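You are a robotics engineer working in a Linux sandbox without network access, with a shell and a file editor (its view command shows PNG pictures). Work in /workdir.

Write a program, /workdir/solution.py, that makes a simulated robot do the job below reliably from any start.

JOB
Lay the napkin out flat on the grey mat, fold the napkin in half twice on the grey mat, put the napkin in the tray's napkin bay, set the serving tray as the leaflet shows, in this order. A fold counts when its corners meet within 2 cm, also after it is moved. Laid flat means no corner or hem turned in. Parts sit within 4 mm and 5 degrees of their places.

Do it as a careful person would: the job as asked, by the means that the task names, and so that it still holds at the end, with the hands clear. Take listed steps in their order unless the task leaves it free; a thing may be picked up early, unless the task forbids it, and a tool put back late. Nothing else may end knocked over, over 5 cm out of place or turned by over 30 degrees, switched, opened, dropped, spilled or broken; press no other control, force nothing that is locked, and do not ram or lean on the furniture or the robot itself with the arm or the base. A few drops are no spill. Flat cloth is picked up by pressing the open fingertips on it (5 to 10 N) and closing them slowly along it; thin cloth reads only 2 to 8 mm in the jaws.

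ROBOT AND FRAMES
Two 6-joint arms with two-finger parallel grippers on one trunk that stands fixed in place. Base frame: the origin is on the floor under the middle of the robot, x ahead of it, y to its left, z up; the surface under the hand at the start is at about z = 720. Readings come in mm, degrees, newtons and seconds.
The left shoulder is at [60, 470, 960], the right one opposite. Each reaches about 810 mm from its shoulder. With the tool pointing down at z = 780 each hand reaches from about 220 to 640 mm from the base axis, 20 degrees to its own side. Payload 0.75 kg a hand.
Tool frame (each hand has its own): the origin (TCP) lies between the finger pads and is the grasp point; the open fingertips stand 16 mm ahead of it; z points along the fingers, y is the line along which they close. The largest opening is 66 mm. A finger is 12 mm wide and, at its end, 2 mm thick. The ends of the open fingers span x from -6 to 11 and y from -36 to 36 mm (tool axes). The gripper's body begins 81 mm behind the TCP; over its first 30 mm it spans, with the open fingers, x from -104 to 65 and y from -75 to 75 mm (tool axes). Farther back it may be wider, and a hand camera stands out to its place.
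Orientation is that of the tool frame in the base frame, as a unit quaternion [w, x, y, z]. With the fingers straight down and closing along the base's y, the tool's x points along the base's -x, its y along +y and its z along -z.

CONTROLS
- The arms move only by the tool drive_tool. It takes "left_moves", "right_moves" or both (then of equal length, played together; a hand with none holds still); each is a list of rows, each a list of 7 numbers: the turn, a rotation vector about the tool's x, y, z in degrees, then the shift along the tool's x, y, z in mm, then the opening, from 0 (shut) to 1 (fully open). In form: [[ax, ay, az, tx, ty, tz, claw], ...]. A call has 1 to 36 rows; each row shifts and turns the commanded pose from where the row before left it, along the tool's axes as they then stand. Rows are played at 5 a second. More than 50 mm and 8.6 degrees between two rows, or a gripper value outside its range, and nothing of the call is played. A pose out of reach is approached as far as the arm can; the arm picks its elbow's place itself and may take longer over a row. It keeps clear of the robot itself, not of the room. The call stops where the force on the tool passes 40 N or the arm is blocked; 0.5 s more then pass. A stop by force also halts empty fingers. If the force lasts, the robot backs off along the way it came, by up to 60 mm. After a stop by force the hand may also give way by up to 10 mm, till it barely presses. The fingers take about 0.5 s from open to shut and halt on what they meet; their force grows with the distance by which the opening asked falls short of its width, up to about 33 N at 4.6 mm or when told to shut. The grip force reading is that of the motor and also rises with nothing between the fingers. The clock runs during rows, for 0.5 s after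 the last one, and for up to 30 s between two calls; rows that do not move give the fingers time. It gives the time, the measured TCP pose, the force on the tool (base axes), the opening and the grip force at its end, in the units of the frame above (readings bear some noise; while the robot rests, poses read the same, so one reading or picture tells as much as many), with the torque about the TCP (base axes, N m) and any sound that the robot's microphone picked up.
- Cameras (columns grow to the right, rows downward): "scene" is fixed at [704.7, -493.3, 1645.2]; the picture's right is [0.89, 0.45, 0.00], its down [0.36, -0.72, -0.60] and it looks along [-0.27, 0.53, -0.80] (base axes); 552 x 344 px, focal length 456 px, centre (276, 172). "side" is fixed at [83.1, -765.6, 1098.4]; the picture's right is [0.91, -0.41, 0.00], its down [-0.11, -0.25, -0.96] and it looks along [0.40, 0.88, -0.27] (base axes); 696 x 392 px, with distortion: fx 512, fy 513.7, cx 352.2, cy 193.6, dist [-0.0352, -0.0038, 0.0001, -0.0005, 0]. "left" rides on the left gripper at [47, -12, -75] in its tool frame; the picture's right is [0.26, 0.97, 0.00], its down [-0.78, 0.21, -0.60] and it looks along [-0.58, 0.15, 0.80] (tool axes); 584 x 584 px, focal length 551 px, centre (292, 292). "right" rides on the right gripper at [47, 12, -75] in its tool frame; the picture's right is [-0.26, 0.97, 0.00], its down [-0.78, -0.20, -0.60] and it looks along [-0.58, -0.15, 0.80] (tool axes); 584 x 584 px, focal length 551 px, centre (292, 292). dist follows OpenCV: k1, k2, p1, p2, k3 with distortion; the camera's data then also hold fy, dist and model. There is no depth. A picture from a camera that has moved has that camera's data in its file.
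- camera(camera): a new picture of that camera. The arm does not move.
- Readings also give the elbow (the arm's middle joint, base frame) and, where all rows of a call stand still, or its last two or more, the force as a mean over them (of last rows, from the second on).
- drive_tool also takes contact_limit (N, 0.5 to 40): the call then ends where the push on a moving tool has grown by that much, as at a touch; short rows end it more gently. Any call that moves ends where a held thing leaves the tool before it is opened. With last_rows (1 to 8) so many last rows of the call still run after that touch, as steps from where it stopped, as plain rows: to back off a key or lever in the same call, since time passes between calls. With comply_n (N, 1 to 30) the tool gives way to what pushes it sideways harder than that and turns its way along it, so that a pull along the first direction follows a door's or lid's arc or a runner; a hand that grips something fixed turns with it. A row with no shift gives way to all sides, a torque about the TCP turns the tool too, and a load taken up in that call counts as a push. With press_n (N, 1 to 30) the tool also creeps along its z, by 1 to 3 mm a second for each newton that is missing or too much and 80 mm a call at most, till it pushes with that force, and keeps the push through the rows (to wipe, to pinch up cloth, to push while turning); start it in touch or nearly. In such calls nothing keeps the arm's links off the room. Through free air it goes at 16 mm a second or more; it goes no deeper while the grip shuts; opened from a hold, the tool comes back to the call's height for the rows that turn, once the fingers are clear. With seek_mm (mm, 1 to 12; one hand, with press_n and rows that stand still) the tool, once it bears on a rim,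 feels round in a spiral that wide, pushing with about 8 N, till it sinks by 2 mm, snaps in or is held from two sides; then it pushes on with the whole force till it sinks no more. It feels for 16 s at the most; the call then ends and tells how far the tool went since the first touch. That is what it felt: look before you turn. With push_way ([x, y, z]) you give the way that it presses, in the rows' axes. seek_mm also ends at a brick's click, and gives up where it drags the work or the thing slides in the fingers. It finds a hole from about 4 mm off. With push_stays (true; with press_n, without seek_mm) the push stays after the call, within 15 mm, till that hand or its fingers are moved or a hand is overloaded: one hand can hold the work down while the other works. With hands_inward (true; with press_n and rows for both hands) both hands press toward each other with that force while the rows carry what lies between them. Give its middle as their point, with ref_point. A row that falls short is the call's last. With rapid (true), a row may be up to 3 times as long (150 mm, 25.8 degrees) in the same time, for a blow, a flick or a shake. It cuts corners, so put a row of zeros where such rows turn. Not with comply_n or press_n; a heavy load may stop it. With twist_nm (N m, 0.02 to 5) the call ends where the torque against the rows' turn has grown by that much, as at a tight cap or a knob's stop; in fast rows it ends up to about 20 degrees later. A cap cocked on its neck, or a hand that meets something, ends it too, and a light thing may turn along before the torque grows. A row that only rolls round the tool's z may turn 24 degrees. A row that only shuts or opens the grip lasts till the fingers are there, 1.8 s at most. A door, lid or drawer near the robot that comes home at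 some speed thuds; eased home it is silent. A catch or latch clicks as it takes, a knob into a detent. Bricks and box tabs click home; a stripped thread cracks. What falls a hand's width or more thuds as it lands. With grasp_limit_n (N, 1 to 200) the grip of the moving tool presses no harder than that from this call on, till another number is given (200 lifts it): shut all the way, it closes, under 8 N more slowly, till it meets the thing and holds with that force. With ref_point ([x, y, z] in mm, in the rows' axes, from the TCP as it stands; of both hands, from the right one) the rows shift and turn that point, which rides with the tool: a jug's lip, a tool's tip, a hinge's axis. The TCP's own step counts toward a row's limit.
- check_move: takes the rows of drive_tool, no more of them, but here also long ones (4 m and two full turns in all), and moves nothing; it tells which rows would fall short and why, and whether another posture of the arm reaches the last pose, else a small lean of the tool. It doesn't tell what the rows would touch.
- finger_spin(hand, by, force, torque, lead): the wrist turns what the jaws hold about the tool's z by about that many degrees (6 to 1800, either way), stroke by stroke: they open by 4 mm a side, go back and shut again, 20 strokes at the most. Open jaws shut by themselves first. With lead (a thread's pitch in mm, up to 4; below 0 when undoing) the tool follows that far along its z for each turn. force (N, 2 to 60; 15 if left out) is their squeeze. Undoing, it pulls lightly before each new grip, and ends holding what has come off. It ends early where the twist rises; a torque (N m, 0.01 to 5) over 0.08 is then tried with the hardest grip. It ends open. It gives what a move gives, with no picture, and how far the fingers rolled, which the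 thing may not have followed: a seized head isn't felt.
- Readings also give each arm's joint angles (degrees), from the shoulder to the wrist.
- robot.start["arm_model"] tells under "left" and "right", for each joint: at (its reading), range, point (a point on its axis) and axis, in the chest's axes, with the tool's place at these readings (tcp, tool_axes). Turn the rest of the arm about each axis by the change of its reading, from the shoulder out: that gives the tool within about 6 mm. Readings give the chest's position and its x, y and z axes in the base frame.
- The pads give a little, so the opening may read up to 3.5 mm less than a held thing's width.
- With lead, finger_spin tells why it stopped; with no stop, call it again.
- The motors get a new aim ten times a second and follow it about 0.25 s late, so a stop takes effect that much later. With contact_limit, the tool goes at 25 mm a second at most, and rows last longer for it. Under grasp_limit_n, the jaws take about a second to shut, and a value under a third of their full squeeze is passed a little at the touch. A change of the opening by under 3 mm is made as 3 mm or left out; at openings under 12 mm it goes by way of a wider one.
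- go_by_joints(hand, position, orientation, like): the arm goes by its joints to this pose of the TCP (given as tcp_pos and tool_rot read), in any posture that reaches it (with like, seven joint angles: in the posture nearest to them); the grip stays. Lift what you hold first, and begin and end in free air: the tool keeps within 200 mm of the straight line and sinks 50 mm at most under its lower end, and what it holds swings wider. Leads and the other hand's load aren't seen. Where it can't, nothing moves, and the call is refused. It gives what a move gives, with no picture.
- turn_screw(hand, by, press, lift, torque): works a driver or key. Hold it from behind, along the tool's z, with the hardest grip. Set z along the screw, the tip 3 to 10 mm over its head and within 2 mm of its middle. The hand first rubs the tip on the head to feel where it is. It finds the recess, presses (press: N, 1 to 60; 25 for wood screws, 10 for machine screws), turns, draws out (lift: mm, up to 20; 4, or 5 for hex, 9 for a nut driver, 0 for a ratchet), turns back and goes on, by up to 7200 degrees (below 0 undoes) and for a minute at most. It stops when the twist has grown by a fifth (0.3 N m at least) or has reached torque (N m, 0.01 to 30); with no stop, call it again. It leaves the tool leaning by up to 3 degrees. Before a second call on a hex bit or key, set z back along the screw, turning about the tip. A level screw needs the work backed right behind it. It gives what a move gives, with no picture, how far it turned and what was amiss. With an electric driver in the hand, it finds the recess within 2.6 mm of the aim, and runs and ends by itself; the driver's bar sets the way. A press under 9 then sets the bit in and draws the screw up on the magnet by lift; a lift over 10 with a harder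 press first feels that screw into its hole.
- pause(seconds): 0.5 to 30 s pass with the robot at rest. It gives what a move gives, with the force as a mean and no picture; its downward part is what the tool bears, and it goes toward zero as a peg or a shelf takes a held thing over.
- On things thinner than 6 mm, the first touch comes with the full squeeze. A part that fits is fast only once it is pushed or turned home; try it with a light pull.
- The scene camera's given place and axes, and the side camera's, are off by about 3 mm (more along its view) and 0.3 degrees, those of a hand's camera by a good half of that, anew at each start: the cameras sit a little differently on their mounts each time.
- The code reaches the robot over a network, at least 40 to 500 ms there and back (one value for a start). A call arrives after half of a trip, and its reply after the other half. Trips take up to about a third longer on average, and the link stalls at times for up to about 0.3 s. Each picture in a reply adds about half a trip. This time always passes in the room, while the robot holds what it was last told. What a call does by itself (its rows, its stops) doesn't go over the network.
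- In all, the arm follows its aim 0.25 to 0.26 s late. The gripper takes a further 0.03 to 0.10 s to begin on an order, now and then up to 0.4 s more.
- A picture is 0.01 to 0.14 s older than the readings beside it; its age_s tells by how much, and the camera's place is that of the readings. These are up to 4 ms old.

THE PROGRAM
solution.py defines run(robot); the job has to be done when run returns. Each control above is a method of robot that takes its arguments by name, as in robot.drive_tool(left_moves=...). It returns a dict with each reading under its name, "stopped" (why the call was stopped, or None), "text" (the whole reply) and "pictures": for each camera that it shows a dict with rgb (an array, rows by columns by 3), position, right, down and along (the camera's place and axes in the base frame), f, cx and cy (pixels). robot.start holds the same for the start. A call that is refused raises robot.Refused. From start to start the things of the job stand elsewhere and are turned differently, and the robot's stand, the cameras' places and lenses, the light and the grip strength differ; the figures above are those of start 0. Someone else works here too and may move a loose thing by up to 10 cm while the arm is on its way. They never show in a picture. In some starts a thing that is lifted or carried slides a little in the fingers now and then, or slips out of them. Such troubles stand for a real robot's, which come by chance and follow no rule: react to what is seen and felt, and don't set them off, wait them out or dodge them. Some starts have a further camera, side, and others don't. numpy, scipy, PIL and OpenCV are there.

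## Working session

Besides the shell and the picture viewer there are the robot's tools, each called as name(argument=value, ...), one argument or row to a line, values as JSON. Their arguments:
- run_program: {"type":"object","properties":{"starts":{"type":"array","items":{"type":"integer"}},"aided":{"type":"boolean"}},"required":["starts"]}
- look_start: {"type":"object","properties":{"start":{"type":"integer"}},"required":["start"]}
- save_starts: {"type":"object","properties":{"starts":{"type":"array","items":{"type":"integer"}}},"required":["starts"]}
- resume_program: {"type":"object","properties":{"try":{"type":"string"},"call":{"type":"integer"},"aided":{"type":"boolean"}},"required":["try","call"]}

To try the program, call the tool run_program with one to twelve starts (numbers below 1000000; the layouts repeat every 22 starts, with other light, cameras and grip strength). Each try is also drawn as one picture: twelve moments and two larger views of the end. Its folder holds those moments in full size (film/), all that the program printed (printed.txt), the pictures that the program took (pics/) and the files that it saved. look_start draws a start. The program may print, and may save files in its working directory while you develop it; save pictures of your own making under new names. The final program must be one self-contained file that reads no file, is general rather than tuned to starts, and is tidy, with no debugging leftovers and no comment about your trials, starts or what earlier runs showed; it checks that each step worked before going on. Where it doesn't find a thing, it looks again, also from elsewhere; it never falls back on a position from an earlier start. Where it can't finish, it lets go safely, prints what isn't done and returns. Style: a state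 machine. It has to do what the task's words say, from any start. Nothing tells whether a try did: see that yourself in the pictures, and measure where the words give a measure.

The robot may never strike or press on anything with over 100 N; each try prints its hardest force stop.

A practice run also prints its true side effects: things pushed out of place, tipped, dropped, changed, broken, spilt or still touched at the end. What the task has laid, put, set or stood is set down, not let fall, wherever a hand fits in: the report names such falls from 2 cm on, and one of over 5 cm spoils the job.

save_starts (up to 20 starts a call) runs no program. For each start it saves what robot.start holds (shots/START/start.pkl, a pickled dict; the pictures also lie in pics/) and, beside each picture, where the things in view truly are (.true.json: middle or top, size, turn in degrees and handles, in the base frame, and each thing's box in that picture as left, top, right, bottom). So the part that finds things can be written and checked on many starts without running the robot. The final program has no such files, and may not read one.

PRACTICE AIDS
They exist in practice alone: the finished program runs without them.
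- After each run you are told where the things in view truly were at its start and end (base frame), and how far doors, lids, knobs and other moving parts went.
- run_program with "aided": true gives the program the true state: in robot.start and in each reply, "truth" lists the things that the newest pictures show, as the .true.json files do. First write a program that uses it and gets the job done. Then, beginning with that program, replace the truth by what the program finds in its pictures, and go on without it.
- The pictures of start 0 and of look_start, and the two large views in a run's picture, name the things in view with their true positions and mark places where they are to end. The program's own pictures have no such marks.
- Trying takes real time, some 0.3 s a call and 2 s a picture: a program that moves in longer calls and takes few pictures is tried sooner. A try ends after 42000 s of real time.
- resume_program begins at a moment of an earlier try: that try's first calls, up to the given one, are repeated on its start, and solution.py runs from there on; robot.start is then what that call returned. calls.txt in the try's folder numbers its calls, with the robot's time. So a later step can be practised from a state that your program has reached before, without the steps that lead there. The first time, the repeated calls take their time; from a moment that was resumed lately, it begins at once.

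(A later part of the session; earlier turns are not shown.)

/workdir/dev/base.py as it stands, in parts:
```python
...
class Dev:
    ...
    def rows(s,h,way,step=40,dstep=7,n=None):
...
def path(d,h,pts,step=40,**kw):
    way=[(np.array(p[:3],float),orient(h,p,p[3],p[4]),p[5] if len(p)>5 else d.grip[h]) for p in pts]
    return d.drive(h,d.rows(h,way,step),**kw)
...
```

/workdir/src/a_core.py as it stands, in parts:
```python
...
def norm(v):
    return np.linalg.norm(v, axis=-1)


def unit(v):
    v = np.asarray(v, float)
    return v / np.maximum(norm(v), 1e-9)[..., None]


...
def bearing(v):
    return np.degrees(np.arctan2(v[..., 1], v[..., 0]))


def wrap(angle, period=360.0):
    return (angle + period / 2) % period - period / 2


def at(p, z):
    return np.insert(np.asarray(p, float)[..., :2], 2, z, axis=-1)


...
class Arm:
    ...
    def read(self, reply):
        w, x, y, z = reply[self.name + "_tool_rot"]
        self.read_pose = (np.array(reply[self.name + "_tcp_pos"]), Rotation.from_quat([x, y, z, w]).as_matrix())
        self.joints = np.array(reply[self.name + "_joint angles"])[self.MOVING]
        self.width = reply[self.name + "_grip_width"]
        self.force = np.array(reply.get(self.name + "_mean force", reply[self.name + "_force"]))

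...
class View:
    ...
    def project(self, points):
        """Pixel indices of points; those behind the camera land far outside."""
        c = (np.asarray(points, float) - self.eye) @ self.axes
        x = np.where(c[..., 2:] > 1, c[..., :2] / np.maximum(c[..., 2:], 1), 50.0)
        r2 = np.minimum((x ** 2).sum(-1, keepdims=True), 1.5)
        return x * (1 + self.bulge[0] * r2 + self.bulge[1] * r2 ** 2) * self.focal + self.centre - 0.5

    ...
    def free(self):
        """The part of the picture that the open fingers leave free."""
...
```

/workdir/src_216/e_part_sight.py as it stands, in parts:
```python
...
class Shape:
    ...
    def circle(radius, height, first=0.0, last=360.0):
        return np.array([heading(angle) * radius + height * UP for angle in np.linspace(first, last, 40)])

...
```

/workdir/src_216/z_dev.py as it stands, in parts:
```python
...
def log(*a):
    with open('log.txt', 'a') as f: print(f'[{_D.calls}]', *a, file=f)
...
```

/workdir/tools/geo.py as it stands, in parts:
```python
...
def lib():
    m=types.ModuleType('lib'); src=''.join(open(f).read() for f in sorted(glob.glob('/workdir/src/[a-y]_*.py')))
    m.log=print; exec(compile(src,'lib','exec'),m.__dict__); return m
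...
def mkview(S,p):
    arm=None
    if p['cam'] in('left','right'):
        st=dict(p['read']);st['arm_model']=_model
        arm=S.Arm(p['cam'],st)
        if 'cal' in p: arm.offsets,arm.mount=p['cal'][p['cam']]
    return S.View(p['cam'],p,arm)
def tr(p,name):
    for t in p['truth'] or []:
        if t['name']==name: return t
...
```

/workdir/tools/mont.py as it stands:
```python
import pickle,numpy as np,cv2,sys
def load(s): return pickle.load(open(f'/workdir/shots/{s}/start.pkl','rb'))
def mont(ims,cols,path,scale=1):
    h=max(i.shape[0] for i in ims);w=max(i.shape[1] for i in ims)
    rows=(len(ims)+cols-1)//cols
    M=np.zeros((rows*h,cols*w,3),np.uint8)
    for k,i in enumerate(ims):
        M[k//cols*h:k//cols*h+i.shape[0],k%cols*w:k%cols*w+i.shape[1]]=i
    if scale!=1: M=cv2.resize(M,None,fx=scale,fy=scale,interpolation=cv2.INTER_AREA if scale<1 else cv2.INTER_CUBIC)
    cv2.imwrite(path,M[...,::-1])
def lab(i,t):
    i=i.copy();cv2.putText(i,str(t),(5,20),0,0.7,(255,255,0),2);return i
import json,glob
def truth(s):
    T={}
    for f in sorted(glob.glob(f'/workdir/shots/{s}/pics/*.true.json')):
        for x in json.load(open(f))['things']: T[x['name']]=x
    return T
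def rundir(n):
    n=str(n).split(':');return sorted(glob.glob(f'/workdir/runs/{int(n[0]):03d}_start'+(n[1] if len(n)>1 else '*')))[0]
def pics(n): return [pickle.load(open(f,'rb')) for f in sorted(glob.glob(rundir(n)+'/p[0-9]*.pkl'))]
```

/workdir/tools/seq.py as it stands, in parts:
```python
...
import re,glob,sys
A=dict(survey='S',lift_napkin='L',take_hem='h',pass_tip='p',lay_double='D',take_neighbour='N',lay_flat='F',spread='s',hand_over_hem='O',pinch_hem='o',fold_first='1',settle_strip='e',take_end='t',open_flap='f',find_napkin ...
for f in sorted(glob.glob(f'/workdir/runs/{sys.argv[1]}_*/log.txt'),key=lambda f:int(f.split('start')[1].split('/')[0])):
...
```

```bash
cd /workdir; cat > /tmp/c4.py <<'E'
import sys;sys.path.insert(0,'/workdir/tools')
from geo import *
import re
S=lib();n=np.linalg.norm;rows=[]
for r in (214,216,218,219):
  for d in sorted(glob.glob(f'/workdir/runs/{r}_start*')):
    L=open(d+'/log.txt').read();s=int(d.split('start')[1])
    m=re.search(r'\[(\d+)\]    pinch \[(.*?)\] tips \[(.*?)\] w (\S+)',L);spot=np.array(m[2].split(),float)+np.array(m[3].split(),float)
    c=np.array(eval(re.search(r'seen NAP (.*?) open',L)[1]),float)
    h=re.search(r'hang NAP (.*?) open',L);hc=np.array(eval(h[1]),float);length=n(hc[2]-hc[0])
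    T=open(d+'/text.txt').read();blk=T.split(f'--- {m[1]} ')[1].split('--- ')[0]
    q=np.array(eval(re.search(r'left_tool_rot: (\[.*?\])',blk)[1]));R=Rot.from_quat(q[[1,2,3,0]]).as_matrix()
    ax=S.unit(S.at(c[3]-c[0],0));ay=np.cross(S.UP,ax)
    rows.append((length,f"{r}:{s} L{s%22} len {length:.0f} w{m[4]} off {(spot-c[0])@ax:.0f},{(spot-c[0])@ay:.0f} y-dir {S.wrap(S.bearing(R[:,1])-S.bearing(ax),180):.0f} z{spot[2]:.0f} c2 {(c[2]-c[0])@ax:.0f},{(c[2]-c[0])@ay:.0f},{c[2,2]:.0f}"))
for _,t in sorted(rows): print(t)
E
python3 /tmp/c4.py; sed -n '/def handy/,/def can_stand/p' src/a_core.py | head -30; cat tools/heap.py
```

```text
214:47 L3 len 279 w3.8 off 27,-27 y-dir 44 z728 c2 85,-108,797
219:334 L4 len 310 w5.0 off 32,-28 y-dir 40 z728 c2 85,-107,797
214:48 L4 len 321 w2.2 off 35,-27 y-dir 41 z728 c2 85,-107,797
216:121 L11 len 326 w1.4 off 35,-25 y-dir 46 z727 c2 85,-108,797
218:201 L3 len 336 w1.9 off 26,-27 y-dir 45 z727 c2 85,-108,797
219:391 L17 len 338 w1.5 off 29,-20 y-dir 44 z726 c2 85,-108,797
219:377 L3 len 344 w3.1 off 25,-28 y-dir 44 z727 c2 85,-108,797
218:306 L20 len 347 w2.9 off 34,-21 y-dir 37 z729 c2 85,-107,797
216:144 L12 len 351 w2.8 off 31,-23 y-dir 44 z728 c2 85,-108,797
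219:356 L4 len 362 w2.0 off 30,-25 y-dir 40 z728 c2 85,-107,797
216:167 L13 len 363 w2.3 off 25,-25 y-dir 45 z727 c2 86,-108,797
218:268 L4 len 373 w2.2 off 28,-25 y-dir 41 z726 c2 85,-107,797
216:102 L14 len 384 w1.7 off 23,-27 y-dir 45 z728 c2 86,-108,797
216:171 L17 len 414 w2.1 off 36,-14 y-dir 45 z726 c2 85,-108,797
218:176 L0 len 416 w2.0 off 31,-19 y-dir 45 z727 c2 85,-108,797
218:291 L5 len 422 w1.8 off 19,-18 y-dir 42 z726 c2 86,-107,797
216:98 L10 len 423 w1.6 off 25,-13 y-dir 44 z726 c2 86,-107,797
214:49 L5 len 428 w1.7 off 23,-19 y-dir 44 z725 c2 86,-107,797
218:281 L17 len 428 w1.8 off 28,-24 y-dir 44 z726 c2 85,-108,797
216:125 L15 len 428 w1.6 off 25,-18 y-dir 50 z730 c2 85,-107,797
219:322 L14 len 431 w1.4 off 24,-24 y-dir 45 z728 c2 86,-108,797
219:383 L9 len 431 w1.6 off 22,-25 y-dir 45 z724 c2 86,-108,797
216:162 L8 len 432 w1.6 off 23,-15 y-dir 42 z726 c2 84,-107,797
216:106 L18 len 436 w1.6 off 28,-17 y-dir 40 z728 c2 85,-107,797
219:368 L16 len 438 w1.7 off 21,-24 y-dir 40 z725 c2 86,-107,797
219:313 L5 len 442 w1.9 off 18,-23 y-dir 42 z726 c2 86,-107,797
219:361 L9 len 443 w1.6 off 24,-24 y-dir 45 z724 c2 86,-108,797
216:132 L0 len 443 w2.0 off 30,-21 y-dir 42 z727 c2 85,-108,797
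216:129 L19 len 443 w1.6 off 25,-17 y-dir 46 z724 c2 85,-108,797
218:251 L9 len 443 w1.8 off 21,-25 y-dir 46 z723 c2 86,-108,797
214:72 L6 len 443 w1.4 off 38,-25 y-dir 46 z726 c2 85,-107,797
219:309 L1 len 444 w1.6 off 22,-22 y-dir 45 z728 c2 85,-108,797
214:73 L7 len 445 w1.9 off 26,-28 y-dir 41 z724 c2 85,-107,797
214:76 L10 len 447 w1.4 off 26,-13 y-dir 44 z726 c2 86,-107,797
214:77 L11 len 449 w2.1 off 28,-26 y-dir 46 z726 c2 85,-108,797
218:260 L18 len 453 w1.7 off 29,-14 y-dir 40 z727 c2 86,-107,797
218:227 L7 len 454 w1.3 off 35,-23 y-dir 42 z724 c2 85,-107,797
219:339 L9 len 454 w1.6 off 18,-24 y-dir 44 z724 c2 86,-108,797
219:345 L15 len 458 w3.1 off 26,-20 y-dir 50 z729 c2 85,-107,797
214:44 L0 len 458 w1.7 off 28,-22 y-dir 43 z727 c2 85,-108,797
214:46 L2 len 461 w2.5 off 28,-20 y-dir 44 z729 c2 85,-107,797
216:148 L16 len 463 w1.9 off 19,-22 y-dir 40 z725 c2 86,-107,797
214:75 L9 len 463 w1.5 off 24,-21 y-dir 45 z722 c2 86,-108,797
214:45 L1 len 463 w1.5 off 20,-23 y-dir 45 z728 c2 85,-108,797
214:74 L8 len 466 w1.6 off 19,-18 y-dir 43 z727 c2 84,-107,797
218:217 L19 len 466 w1.6 off 24,-19 y-dir 46 z727 c2 85,-108,797
218:190 L14 len 467 w1.7 off 27,-22 y-dir 45 z728 c2 86,-108,797
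218:230 L10 len 470 w3.1 off 26,-4 y-dir 44 z725 c2 86,-107,797
    def handy(self, p, yaw, most=90.0):
        """Of yaw and its opposite, the one that rolls the wrist less, and by no more than most."""
        return self.azimuth(p) + np.clip(wrap(yaw - self.azimuth(p), 180), -most, most)

    def poised(self, spot, R, opening=None):
        """A stop with the fingertips on a spot, leaning away from R as little as the reach demands."""
        out = np.cross(heading(self.azimuth(spot)), UP)
        for lean in sorted(range(-30, 61, 2), key=abs):
            axes = turn(out * lean) @ R
            if self.reaches(spot - axes[:, 2] * TIP, axes, 1.5):
                return spot - axes[:, 2] * TIP, axes, opening
        raise Trouble(f"the {self.name} hand cannot reach {np.round(spot)}")

    def standing(self, spot, yaw, lean=0.0):
        """Tool axes with both fingertips on a spot, closing across yaw and leaning as near to lean as may be."""
        for change in sorted(range(-44, 45, 2), key=abs):
            R = facing(yaw, lean + change)
            if all(self.reaches(spot - R[:, 2] * TIP + rise * UP, R, spare) for rise, spare in ((-24, 0), (0, 1.5), (50, 1.5))):
                return R
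        raise Trouble(f"the {self.name} hand cannot stand at {np.round(spot)}")

    def can_stand(self, spot, yaw):
import sys,re;sys.path.insert(0,'/workdir/tools')
from geo import *
import warnings;warnings.simplefilter('ignore')
S=lib();ims=[];i2=[];N=250
for rid in sys.argv[1].split():
    d=rundir(rid);P=[pickle.load(open(f,'rb')) for f in sorted(glob.glob(d+'/p[0-9]*.pkl'))[16:26]]
    spot=np.array(re.search(r'pinch \[([^]]*)\]',open(d+'/log.txt').read())[1].split(),float)
    p=P[0];v=mkview(S,p);n=tr(p,'napkin');u=v.project(np.array(n['centre']));r=150*v.focal[0]/np.linalg.norm(n['centre']-v.eye);k=N/2/r
    im=cv2.warpAffine(p['rgb'],np.array([[k,0,N/2-u[0]*k],[0,k,N/2-u[1]*k]]),(N,N),flags=cv2.INTER_CUBIC)
    for j,w in enumerate(v.project(np.array(n['own_corners']+[spot]))):
        w=((w-u)*k+N/2).astype(int);cv2.circle(im,tuple(w.tolist()),3,(0,255,255) if j<4 else (0,255,0),1 if j<4 else -1)
    ims.append(lab(im,rid));p=[p for p in P if p['tag']=='round!'][1];i2.append(cv2.resize(marked(S,p),(N,N),interpolation=cv2.INTER_AREA))
mont(ims+i2,len(ims),'/workdir/view/m.png')
```

```bash
cd /workdir; cat > /tmp/h2.py <<'E'
import sys,re;sys.path.insert(0,'/workdir/tools')
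from geo import *
import warnings;warnings.simplefilter('ignore')
S=lib();ims=[];N=300
def crop(p,c,r0):
    v=mkview(S,p);n=tr(p,'napkin');u=v.project(np.array(c));r=r0*v.focal[0]/np.linalg.norm(c-v.eye);k=N/2/r
    im=cv2.warpAffine(p['rgb'],np.array([[k,0,N/2-u[0]*k],[0,k,N/2-u[1]*k]]),(N,N),flags=cv2.INTER_CUBIC)
    for j,w in enumerate(v.project(np.array(n['own_corners']))):
        w=((w-u)*k+N/2).astype(int);cv2.circle(im,tuple(w.tolist()),3,(0,255,255),1);cv2.putText(im,str(j),(w[0]+4,w[1]),0,0.45,(0,255,255),1)
    return im,u
d=rundir('219:356');P=[pickle.load(open(f,'rb')) for f in sorted(glob.glob(d+'/p[0-9]*.pkl'))[:17]]
for p in P[::-1]:
    n=tr(p,'napkin')
    if n and len(ims)<5:
        im,u=crop(p,np.array(n['centre'])+[0,0,10],135)
        if 100<u.min() and u.max()<480: ims.append(im)
for rid in '219:356 219:334 219:377 218:201 219:309'.split():
    d=rundir(rid);P=[pickle.load(open(f,'rb')) for f in sorted(glob.glob(d+'/p[0-9]*.pkl'))[16:32]]
    p=[p for p in P if p['tag']=='round!' and tr(p,'napkin')];p=[q for q in p if q['state']=='pass_tip'][1:2] or p[1:2];p=p[0]
    ims.append(lab(crop(p,np.array(tr(p,'napkin')['own_corners'])[1:].mean(0),170)[0],rid))
mont(ims,5,'/workdir/view/m.png')
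E
python3 /tmp/h2.py; cat src/d_cloth_sight.py
```

```text
# ------------------------------------------------------- seeing the napkin

NAPKIN = 372.0      # length of a hem
CHECK = NAPKIN / 12.5   # period of its pattern


def redness(rgb):
    r, g, b = np.moveaxis(rgb / (rgb.sum(-1, keepdims=True) + 40), -1, 0)
    return r - g - 1.6 * np.abs(g - b - 0.004) - np.maximum(g - b - 0.025, 0)


def checks(red):
    """The red checks of the napkin and the pink ones that adjoin them."""
    pink = cv2.morphologyEx((red > 0.028).astype(np.uint8), cv2.MORPH_OPEN, disc(3))
    strong = cv2.morphologyEx((red > 0.085).astype(np.uint8), cv2.MORPH_OPEN, disc(3))
    _, labels = cv2.connectedComponents(pink)
    return np.isin(labels, np.unique(labels[(strong > 0) & (pink > 0)])).astype(np.uint8)


def outline_in(view, distance):
    """Where a picture shows the napkin (1), something else (0) or nothing that can be told (-1)."""
    per_mm = view.focal[0] / distance
    mask = cv2.morphologyEx(checks(redness(balanced(view))), cv2.MORPH_CLOSE, disc(24 * per_mm))
    mask = cv2.dilate(mask, disc(6 * per_mm)).astype(np.int8)
    mask[view.free() == 0] = -1
    return mask


def sample(image, pixels, outside):
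    u = np.round(pixels).astype(int)
    inside = (u >= 0).all(-1) & (u < image.shape[1::-1]).all(-1)
    return np.where(inside, image[np.where(inside, u[..., 1], 0), np.where(inside, u[..., 0], 0)], outside)


def red_stripe(view, spot, way):
    """How far that way from a spot the middle of the nearest red stripe lies."""
    steps, rows = np.arange(-44.0, 45.0), np.arange(-30.0, 31.0, 2)[:, None]
    red = view.shows(redness(balanced(view)), spot + rows[..., None] * np.cross(way, UP) + steps[:, None] * way)
    weights = np.isfinite(red) * np.cos(steps / 90 * np.pi) ** 2 * np.cos(rows / 64 * np.pi) + 1e-9
    red = np.clip(np.nan_to_num(red), 0, 0.25)
    wave = ((red - np.average(red, 1, weights, keepdims=True)) * weights).sum(0) @ np.exp(-2j * np.pi / CHECK * steps)
    return -CHECK * np.angle(wave) / (2 * np.pi)


def arch_mouth(view, spot, way):
    """The shadow under an arch in a hem that runs across that way, close by the spot."""
    points = spot + np.arange(-26.0, 17.0)[:, None, None] * way + np.arange(-28.0, 29.0)[:, None] * np.cross(way, UP)
    light = cv2.GaussianBlur(np.nan_to_num(view.shows(view.rgb[..., 0], points), nan=255), (0, 0), 3)
    log('   mouth', points.reshape(-1, 3)[light.argmin()] - spot, round(light.min() / np.median(light[0]), 2))  #D
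    if light.min() > 0.8 * np.median(light[0]):
        raise Trouble("the hem did not rise")
    return points.reshape(-1, 3)[light.argmin()]


def relief(views, points):
    """How high over a grid of points the views agree best on the pattern."""
    images, heights, misfits = [np.log(balanced(view) + 20) for view in views], np.arange(-4.0, 40), []
    with warnings.catch_warnings(action="ignore"):
        for height in heights:
            layers = np.array([view.shows(image, points + height * UP) for view, image in zip(views, images)])
            layers -= np.nanmean(layers + 0 * layers.sum(0), (1, 2), keepdims=True)
            misfits.append(cv2.GaussianBlur(np.fmin(np.sqrt(np.nanvar(layers, 0, ddof=1).sum(-1)), 0.3), (0, 0), 2))
    return ndimage.median_filter(heights[np.argmin(misfits, 0)], 5)


class Hanging:
    """The lower end of the hanging napkin, carved out by its outlines in several views."""

    def __init__(self, views, grip):
        self.views = views
        self.masks = [outline_in(view, norm(view.eye[:2] - grip[:2])) for view in views]
        span = np.arange(-170, 171, 4.0)
        grid = np.stack(np.meshgrid(grip[0] + span, grip[1] + span, np.arange(max(grip[2] - 600, TABLE + 40), grip[2] - 80, 4.0),
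                                    indexing="ij"), -1)
        votes = np.array([sample(mask, view.project(grid), -1) for view, mask in zip(views, self.masks)])
        labels, _ = ndimage.label((votes != 0).all(0) & ((votes > 0).sum(0) >= 2), np.ones((3, 3, 3)))
        sizes = np.bincount(labels.ravel(), minlength=2)[1:]
        log('   voxels', sorted(sizes)[-3:])  #D
        if sizes.max() < 200:
            raise Trouble("the napkin is not seen hanging from the hand")
        self.tip = self.lowest(grid[np.isin(labels, 1 + np.flatnonzero(sizes > 0.05 * sizes.max()))])
        # Seen edge-on, the very tip is too thin to show, so one view may miss it.
        self.tip = self.lowest(grid[(norm(grid - self.tip) < 38) & ((votes > 0).sum(0) >= 2)])
        self.sure = all(sample(mask, view.project(self.tip - 12 * UP), -1) >= 0 for view, mask in zip(views, self.masks))

    @staticmethod
    def lowest(points):
        points = points[points[:, 2] < points[:, 2].min() + 3]
        return points[np.argmin(norm(points - np.median(points, 0)))] + UP

    def section(self, height):
        """The middle of the napkin that far above its tip, and the way from there to one of its hems."""
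        middle = self.tip
        for level in np.linspace(0, height, int(height / 6) + 1)[1:]:
            middle = at(middle, self.tip[2] + level)
            acrosses, middles, halves = [], [], []
            steps = np.arange(-level * 1.5 - 15, level * 1.5 + 15)
            for view, mask in zip(self.views, self.masks):
                across = unit(np.cross(UP, middle - view.eye))
                runs, count = ndimage.label(sample(mask, view.project(middle + steps[:, None] * across), -1) > 0)
                if count:
                    run = steps[runs == runs[runs > 0][np.argmin(np.abs(steps[runs > 0]))]]
                    acrosses.append(across[:2])
                    middles.append(run.mean())
                    halves.append(max(np.ptp(run) / 2 - 3, 0))
            if len(acrosses) < 2:
                raise Trouble("the napkin's tip is not seen clearly")
            middle = middle + at(np.linalg.lstsq(acrosses, middles, rcond=None)[0], 0)
        ways = np.array([heading(a) for a in range(0, 180, 3)])
        shares = np.abs(ways[:, :2] @ np.transpose(acrosses))
        lengths = np.minimum(shares @ halves / (shares ** 2).sum(1), 1.1 * height)
        best = np.argmin(norm(shares * lengths[:, None] - halves))
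        return middle, ways[best] * lengths[best]


class Lying:
    """The outline and pattern of the napkin where it lies, from views above it."""

    def __init__(self, views, level=TABLE + 1):
        self.level, points = level, plan(level)
        images = [balanced(view) for view in views]
        self.red = mosaic(views, map(redness, images), points)
        pink, strong = (cv2.morphologyEx((self.red > least).astype(np.uint8), cv2.MORPH_OPEN, disc(3))
                        for least in (0.026, 0.085))
        pink &= cv2.dilate(strong, disc(44 / CELL))
        labels, _ = ndimage.label(cv2.morphologyEx(pink, cv2.MORPH_CLOSE, disc(34 / CELL)))
        sizes = np.bincount(labels.ravel(), minlength=2)[1:] * CELL ** 2
        if sizes.max() < 0.04 * NAPKIN ** 2:
            raise Trouble("the napkin is not seen")
        self.mask = self.with_white_checks(labels == 1 + sizes.argmax(), mosaic(views, [rgb.min(-1) for rgb in images], points))
        self.share = self.mask.sum() * CELL ** 2 / NAPKIN ** 2
        self.points = points[self.mask]
        self.outline = points[self.mask & ~ndimage.binary_erosion(self.mask)]
        self.hidden = points[self.mask & ndimage.binary_dilation(np.isnan(self.red), iterations=3)]
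        middle, size, yaw = cv2.minAreaRect(self.outline[:, :2].astype(np.float32))
        self.frame = Frame(middle, wrap(yaw, 90), np.array(size if abs(wrap(yaw, 180)) < 45 else size[::-1]) + CELL)

    @staticmethod
    def with_white_checks(mask, light):
        """Add the light patches on the border of the coloured checks, unless they reach far out as the table does."""
        gap = ndimage.distance_transform_edt(~mask) * CELL
        ground = smoothed(np.where((gap > 14) & (gap < 30), light, np.nan), 10)
        patches, _ = ndimage.label((gap > 0) & (light > 1.3 * ground) & (light > 0.5 * np.nanpercentile(light[mask], 80)))
        mask = mask | ~np.isin(patches, [0, *np.unique(patches[gap > 20])])
        labels, _ = ndimage.label(cv2.morphologyEx(mask.astype(np.uint8), cv2.MORPH_OPEN, disc(3)))
        return ndimage.binary_fill_holes(labels == 1 + np.bincount(labels.ravel())[1:].argmax())

    def depth(self, spots):
        """How far inside the outline the spots lie."""
        cells = np.moveaxis(np.asarray(spots)[..., :2] - PLAN_CORNER, -1, 0) / CELL
        return ndimage.map_coordinates(ndimage.distance_transform_edt(self.mask) * CELL, cells.reshape(2, -1), order=1)

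    def stripes(self, spot, yaws, reach=36.0):
        """Strength and phase, as complex numbers, of the stripes that cross each yaw round a spot."""
        offsets, red = self.points - at(spot, self.level), np.nan_to_num(np.clip(self.red[self.mask], 0, 0.25))
        near = norm(offsets) < reach
        if not near.any():
            raise Trouble("the napkin lies out of shape")
        weights = np.cos(norm(offsets[near]) / reach * np.pi / 2)
        red = (red[near] - np.average(red[near], weights=weights)) * weights / weights.sum()
        return np.exp(-2j * np.pi / CHECK * np.array([heading(yaw) for yaw in yaws]) @ offsets[near].T) @ red

    def threads(self, spot, yaws, reach=36.0):
        """That one of the yaws along which the threads run round a spot."""
        return yaws[np.argmax(np.abs(self.stripes(spot, yaws, reach)) + np.abs(self.stripes(spot, yaws + 90, reach)))]

    def extent(self, spot, yaw):
        """The length along the thread through a spot that runs about that way, and how far past a red stripe's middle it ends."""
        yaw = self.threads(spot, yaw + np.arange(-12, 12.1, 0.5), 44)
        runs, sides = Frame(spot, yaw, self.frame.size).own(self.points).T
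        lanes = [runs[np.abs(sides - side) < 1.5] for side in range(-15, 16, 3)]
        near, far = np.median([(lane.min(initial=0), lane.max(initial=0)) for lane in lanes], 0)
        return far - near, far + CHECK * np.angle(self.stripes(spot, [yaw], 44)[0]) / (2 * np.pi)

    def corner(self, outward):
        """The corner that points about that way: its place, the ways of its hems and how much is cut off it."""
        point = self.outline[np.argmax(self.outline @ heading(outward))]
        near = self.points[norm(self.points - point) < 50]
        yaw = self.threads(near.mean(0), bearing(near.mean(0) - point) - 45 + np.arange(-30.0, 31.0))
        hems = heading([yaw, yaw + 90])
        place = at((np.min(near @ hems.T, 0) - CELL / 2) @ hems, self.level)
        return place, hems, norm(self.outline - place).min()

    def corners(self):
        """What corner() tells, for all four in the order of the frame's."""
        return [np.array(values) for values in zip(*[self.corner(self.frame.yaw + angle) for angle in (-135, -45, 45, 135)])]

    def hem(self, outward):
        """A point for each millimetre of the hem that faces that way, from its right end on."""
        first, last = (self.corner(outward + angle)[0] for angle in (-55, 55))
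        along = unit(last - first)
        out = np.cross(along, UP)
        runs, rises = (self.outline - first) @ along, (self.outline - first) @ out
        steps = np.arange(30, norm(last - first) - 25, 15)
        knots = np.array([first, *(first + along * step + out * rises[np.abs(runs - step) < 4].max() for step in steps), last])
        done = np.concatenate([[0], np.cumsum(norm(np.diff(knots, axis=0)))])
        return np.stack([np.interp(np.arange(done[-1]), done, column) for column in knots.T], -1)

    def align(self, yaw):
        """Take the side that is nearest to that yaw for the frame's x axis."""
        quarters = round((yaw - self.frame.yaw) / 90)
        self.frame = Frame(self.frame.middle, self.frame.yaw + 90 * quarters, np.roll(self.frame.size, quarters))
        return self.frame
```

View /workdir/view/m.png

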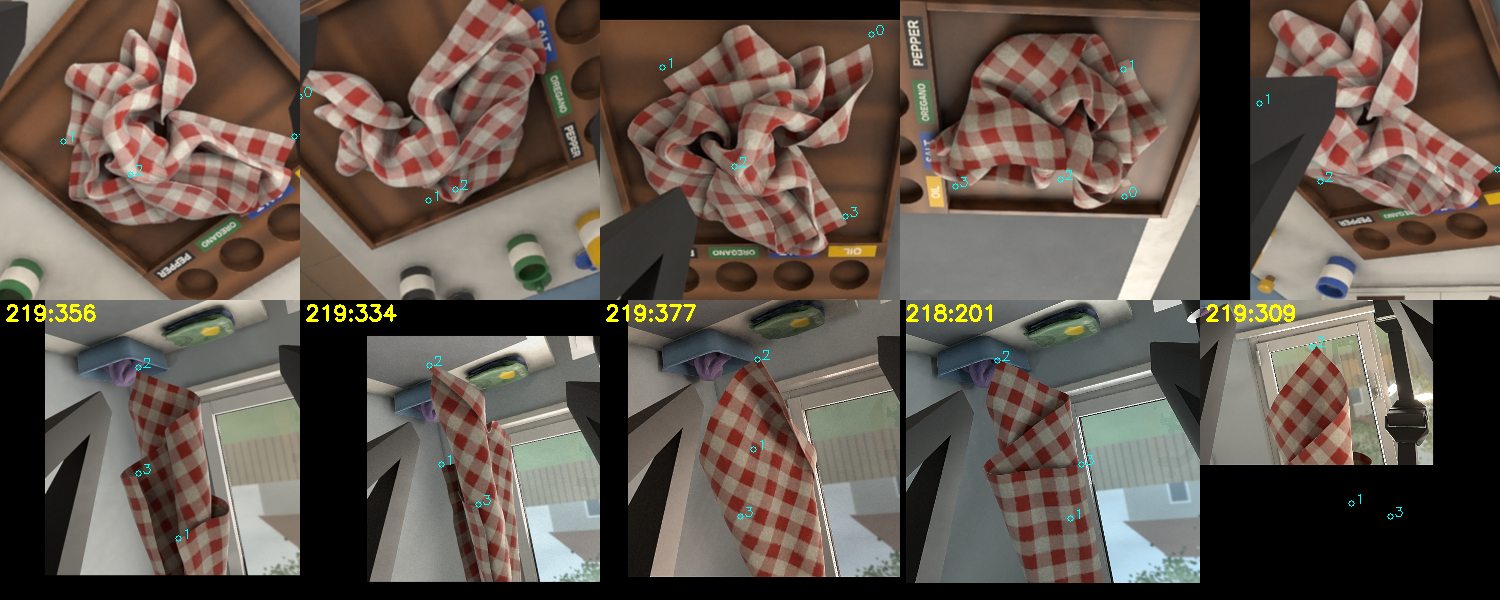

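```bash
cd /workdir; cat > /tmp/ab.py <<'E'
import glob,numpy as np,re
n=np.linalg.norm;rows={};seen=set()
for d in sorted(glob.glob('/workdir/runs/*_start*')):
    r=int(d.split('/')[-1][:3])
    if r<159: continue
    st='';flat=None
    try: L=open(d+'/log.txt').readlines()
    except: continue
    for l in L:
        if '] == ' in l: st=l.split()[2]
        if ' NAP [[' not in l: continue
        c=np.array(eval(l.split('NAP')[1].split('open')[0]),float)
        if st=='spread': flat=c
        if st=='settle_strip' and flat is not None:
            nr=np.argmin(flat@[1,1,0]);fl=(nr+2)%4;fr=np.argmax(flat@[1,-1,0]);nl=(fr+2)%4
            way=c[[nl,fl]].mean(0)-c[[nr,fr]].mean(0);way[2]=0;way/=n(way);v=np.cross(way,[0,0,1])
            k='AB'[nr%2]+str(nr)+str(fr)
            rows.setdefault(k,[]).append(f"{r}:{d.split('start')[1]} d{n(flat[nr]-flat[fl]):.0f}/{n(flat[fr]-flat[nl]):.0f} R{(c[fr]-c[nr])@way:.0f} L{(c[fl]-c[nl])@way:.0f}");flat=None
for k in sorted(rows): print(k,'; '.join(rows[k]))
E
python3 /tmp/ab.py
```

```text
A01 192:8 d528/523 R5 L7; 214:74 d521/523 R28 L18; 218:251 d530/525 R4 L22
A03 192:0 d526/523 R0 L5; 192:2 d525/522 R-1 L-1; 192:5 d524/523 R4 L3
A21 214:48 d530/528 R7 L6; 216:144 d524/523 R15 L18; 216:167 d525/521 R6 L-4; 218:201 d528/522 R0 L-2
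A23 192:0 d531/524 R33 L35; 192:17 d531/526 R12 L15; 192:2 d529/523 R33 L31; 192:3 d526/520 R16 L14; 192:4 d524/505 R67 L13; 214:44 d528/522 R18 L21; 214:46 d531/524 R16 L11; 214:47 d530/502 R17 L5; 214:49 d529/519 R24 L8; 214:72 d527/521 R2 L11; 214:77 d530/521 R11 L18; 216:102 d531/503 R25 L4; 216:121 d528/510 R15 L7; 216:125 d530/523 R0 L6; 216:132 d530/524 R-6 L5; 216:148 d531/525 R7 L5; 216:162 d526/516 R8 L9; 216:98 d522/501 R29 L14; 218:176 d530/520 R-10 L-2; 218:190 d531/523 R10 L9; 218:227 d525/520 R2 L0; 218:260 d525/523 R-8 L-4; 218:281 d528/522 R-0 L10; 218:291 d523/518 R-4 L-1; 219:309 d530/523 R4 L3; 219:322 d526/519 R9 L5; 219:334 d522/504 R14 L5; 219:368 d527/521 R-3 L-1
B10 218:176 d520/511 R-3 L-2; 218:217 d521/518 R-29 L-19; 218:291 d519/529 R-33 L-9
B12 192:1 d512/525 R2 L-3; 214:77 d525/515 R-11 L22; 216:171 d524/526 R-15 L-4; 218:306 d525/522 R2 L6
B30 214:45 d525/519 R-28 L-31; 214:73 d521/520 R-2 L-0
B32 219:339 d519/527 R-9 L-10; 219:345 d523/521 R-12 L-7; 219:383 d524/525 R-7 L-10
```

```bash
cd /workdir; cat > /tmp/j.py <<'E'
import sys,re;sys.path.insert(0,'/workdir/tools')
from geo import *
S=lib();ims=[];N=300
for rid in '219:309 219:322 219:339 219:345 219:383'.split():
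    o=[]
    for p in pics(rid):
        if p['state'] in('take_end','fold_second') and p['cam']=='left':
            n=tr(p,'napkin');c=np.array(n['own_corners'],float) if n else np.zeros((4,3))
            o.append(f"{p['tag']} {(c[3]-c[2]).astype(int).tolist()}")
            if p['tag']=='arch!':
                v=mkview(S,p);u=v.project(c[2:].mean(0)+[-40,25,0]);im=cv2.getRectSubPix(p['rgb'],(420,420),tuple(u.tolist()))
            elif p['tag']=='scoop': im=p['rgb'][60:400,0:340]
            else: im=p['rgb'][100:440,122:462]
            im=(255*(im/255.)**0.6).astype(np.uint8)
            ims.append(lab(cv2.resize(im,(N,N),interpolation=cv2.INTER_CUBIC),rid[4:]+p['tag']))
    print(rid,'; '.join(o))
mont(ims,5,'/workdir/view/m.png')
E
python3 /tmp/j.py
```

```text
219:309 arch! [7, 5, 1]; scoop [9, 3, 1]; lifted [10, -3, -1]; nearly [9, 15, -8]; landed [10, 8, -9]
219:322 arch! [14, 6, 1]; scoop [16, 4, 2]; lifted [13, -3, 13]; nearly [11, 14, 4]; landed [13, 13, 3]
219:339 arch! [4, 8, -3]; scoop [2, 8, -3]; lifted [-15, 9, -26]; nearly [-60, -60, -14]; landed [-45, -33, 14]
219:345 arch! [-3, 5, -1]; scoop [-6, 4, 0]; lifted [-16, 10, -20]; nearly [-6, -18, -15]; landed [-10, -18, -12]
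219:383 arch! [5, 7, 0]; scoop [4, 7, 0]; lifted [-4, 8, -8]; nearly [-5, -15, -11]; landed [-7, -10, -4]
```

View /workdir/view/m.png

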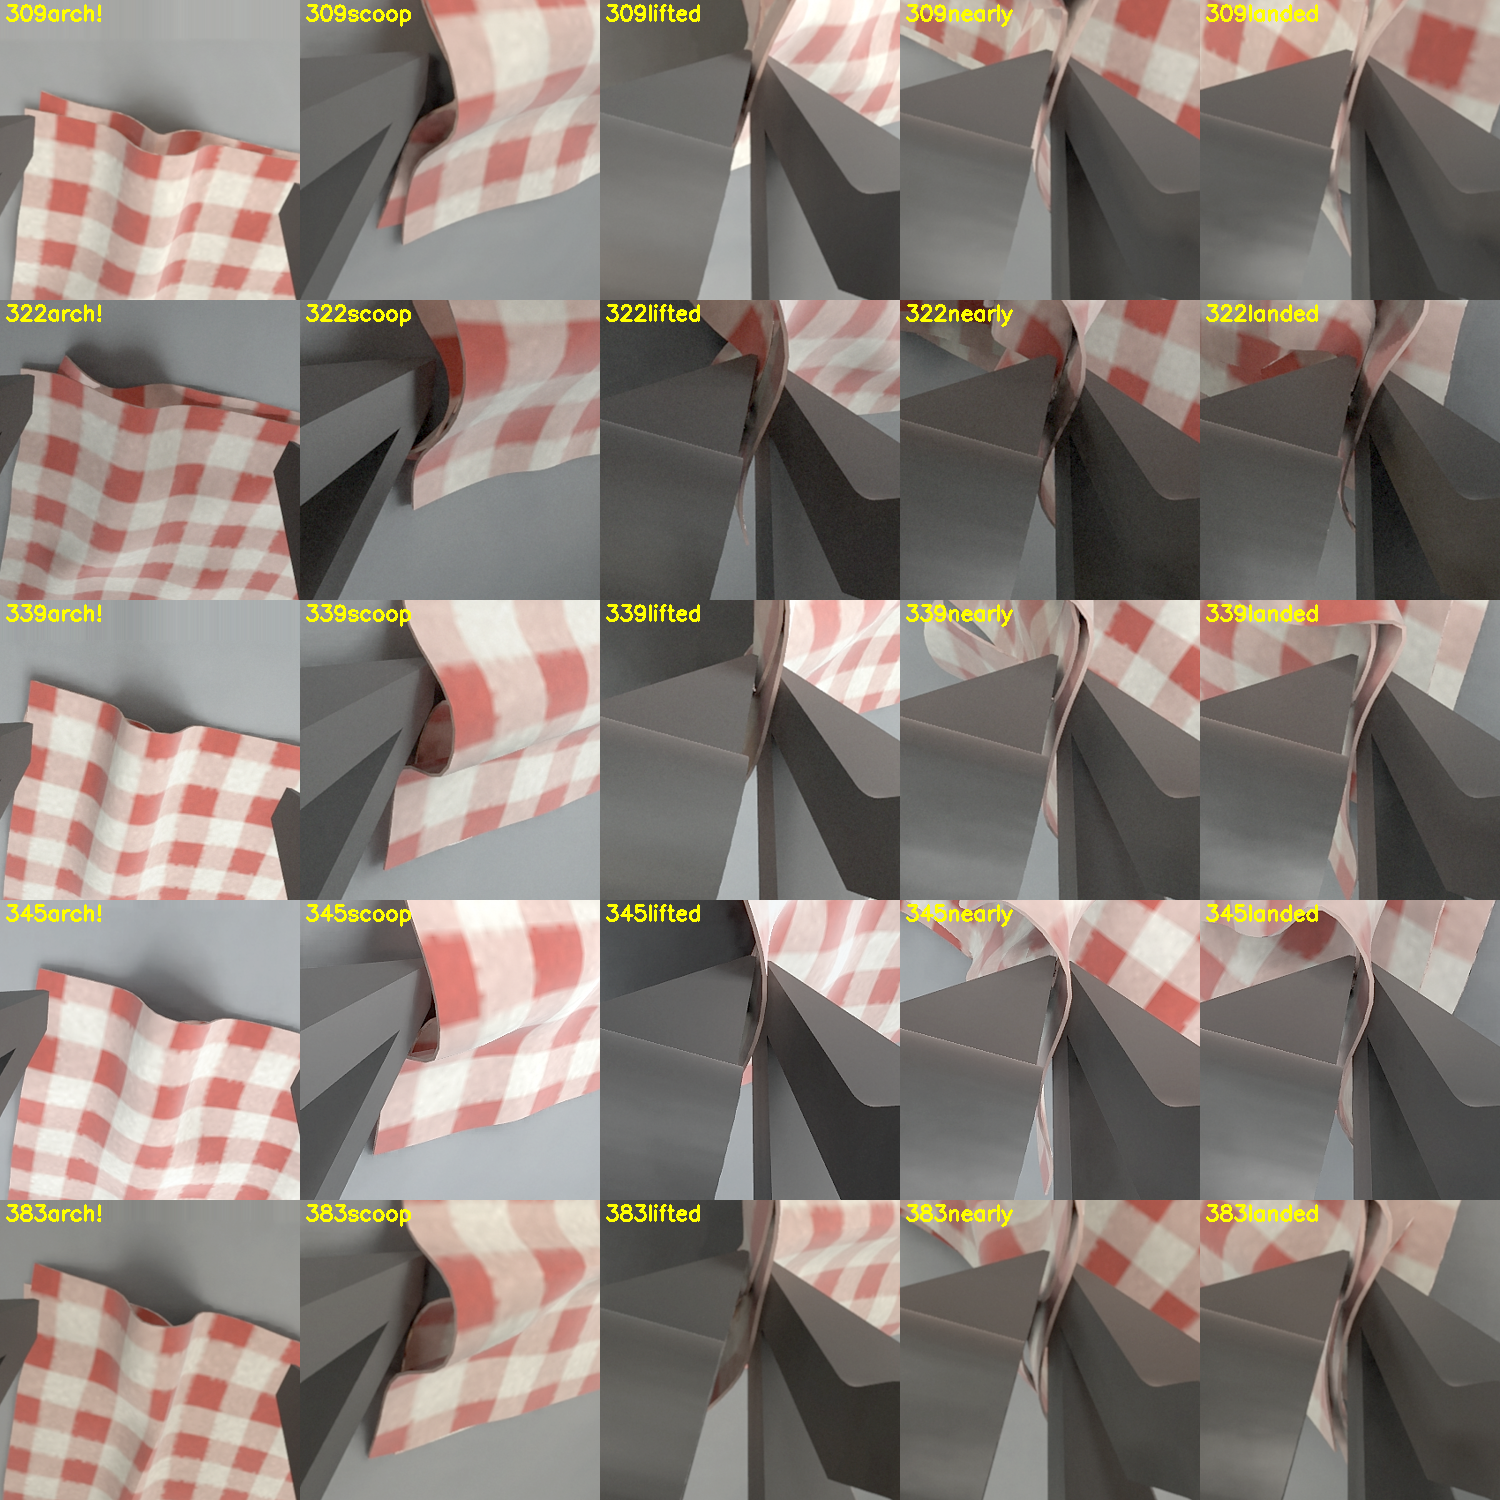

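```bash
cd /workdir; cat > tools/follow.py <<'E'
"""follow.py "run:start:corner:from:to ..." cols: close-ups of a corner in every hand picture"""
import sys;sys.path.insert(0,'/workdir/tools')
from geo import *
S=lib();ims=[];N=150
for a in sys.argv[1].split():
    r,s,k,lo,hi=map(int,a.split(':'))
    for f in sorted(glob.glob(rundir(f'{r}:{s}')+'/p[0-9]*.pkl'))[16:]:
        p=pickle.load(open(f,'rb'));n=tr(p,'napkin')
        if p['calls']>hi: break
        if p['cam'] in('left','right') and lo<=p['calls'] and n:
            v=mkview(S,p);c=np.array(n['own_corners'][k],float);u=v.project(c);rad=55*551/np.linalg.norm(c-v.eye)
            if not(u.min()>15 and u.max()<570) or not v.free()[int(u[1]),int(u[0])]: continue
            im=cv2.warpAffine(p['rgb'],np.array([[N/2/rad,0,N/2-u[0]*N/2/rad],[0,N/2/rad,N/2-u[1]*N/2/rad]]),(N,N),flags=cv2.INTER_CUBIC)
            im=(255*(im/255.)**0.7).astype(np.uint8);cv2.circle(im,(N//2,N//2),2,(0,255,255),1)
            cv2.putText(im,f"{s} {p['calls']} {p['state'][:9]}",(3,N-6),0,0.42,(255,255,0),1);ims.append(im)
mont(ims,int(sys.argv[2]),'/workdir/view/m.png')
E
python3 tools/follow.py "219:356:3:40:146 219:334:3:40:146 219:313:3:40:100" 10; grep -h hems runs/219*/log.txt | awk '{$1="";$2=""}1' | tr '\n' ';'
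```

```text
  left [14.6 1. ];  far [14.7 1.9];  left [ 2.7 -13.1];  far [-13.8 1.3];  left [-13.2 1.5];  far [-14.2 0.9];  left [-13.9 2. ];  far [-14.8 1.2];  left [-14.1 1.6];  far [ 0.8 -14.3];  left [-14. 0.8];  far [ 0.9 -13.8];  left [ 2.5 14.2];  far [ 0.4 11.6];  left [-14.2 1.5];  far [14.4 2.1];  left [ 2.8 13.6];  far [ 1.2 -14.2];  left [-13.3 2.1];  far [ 0.7 14.7];
```

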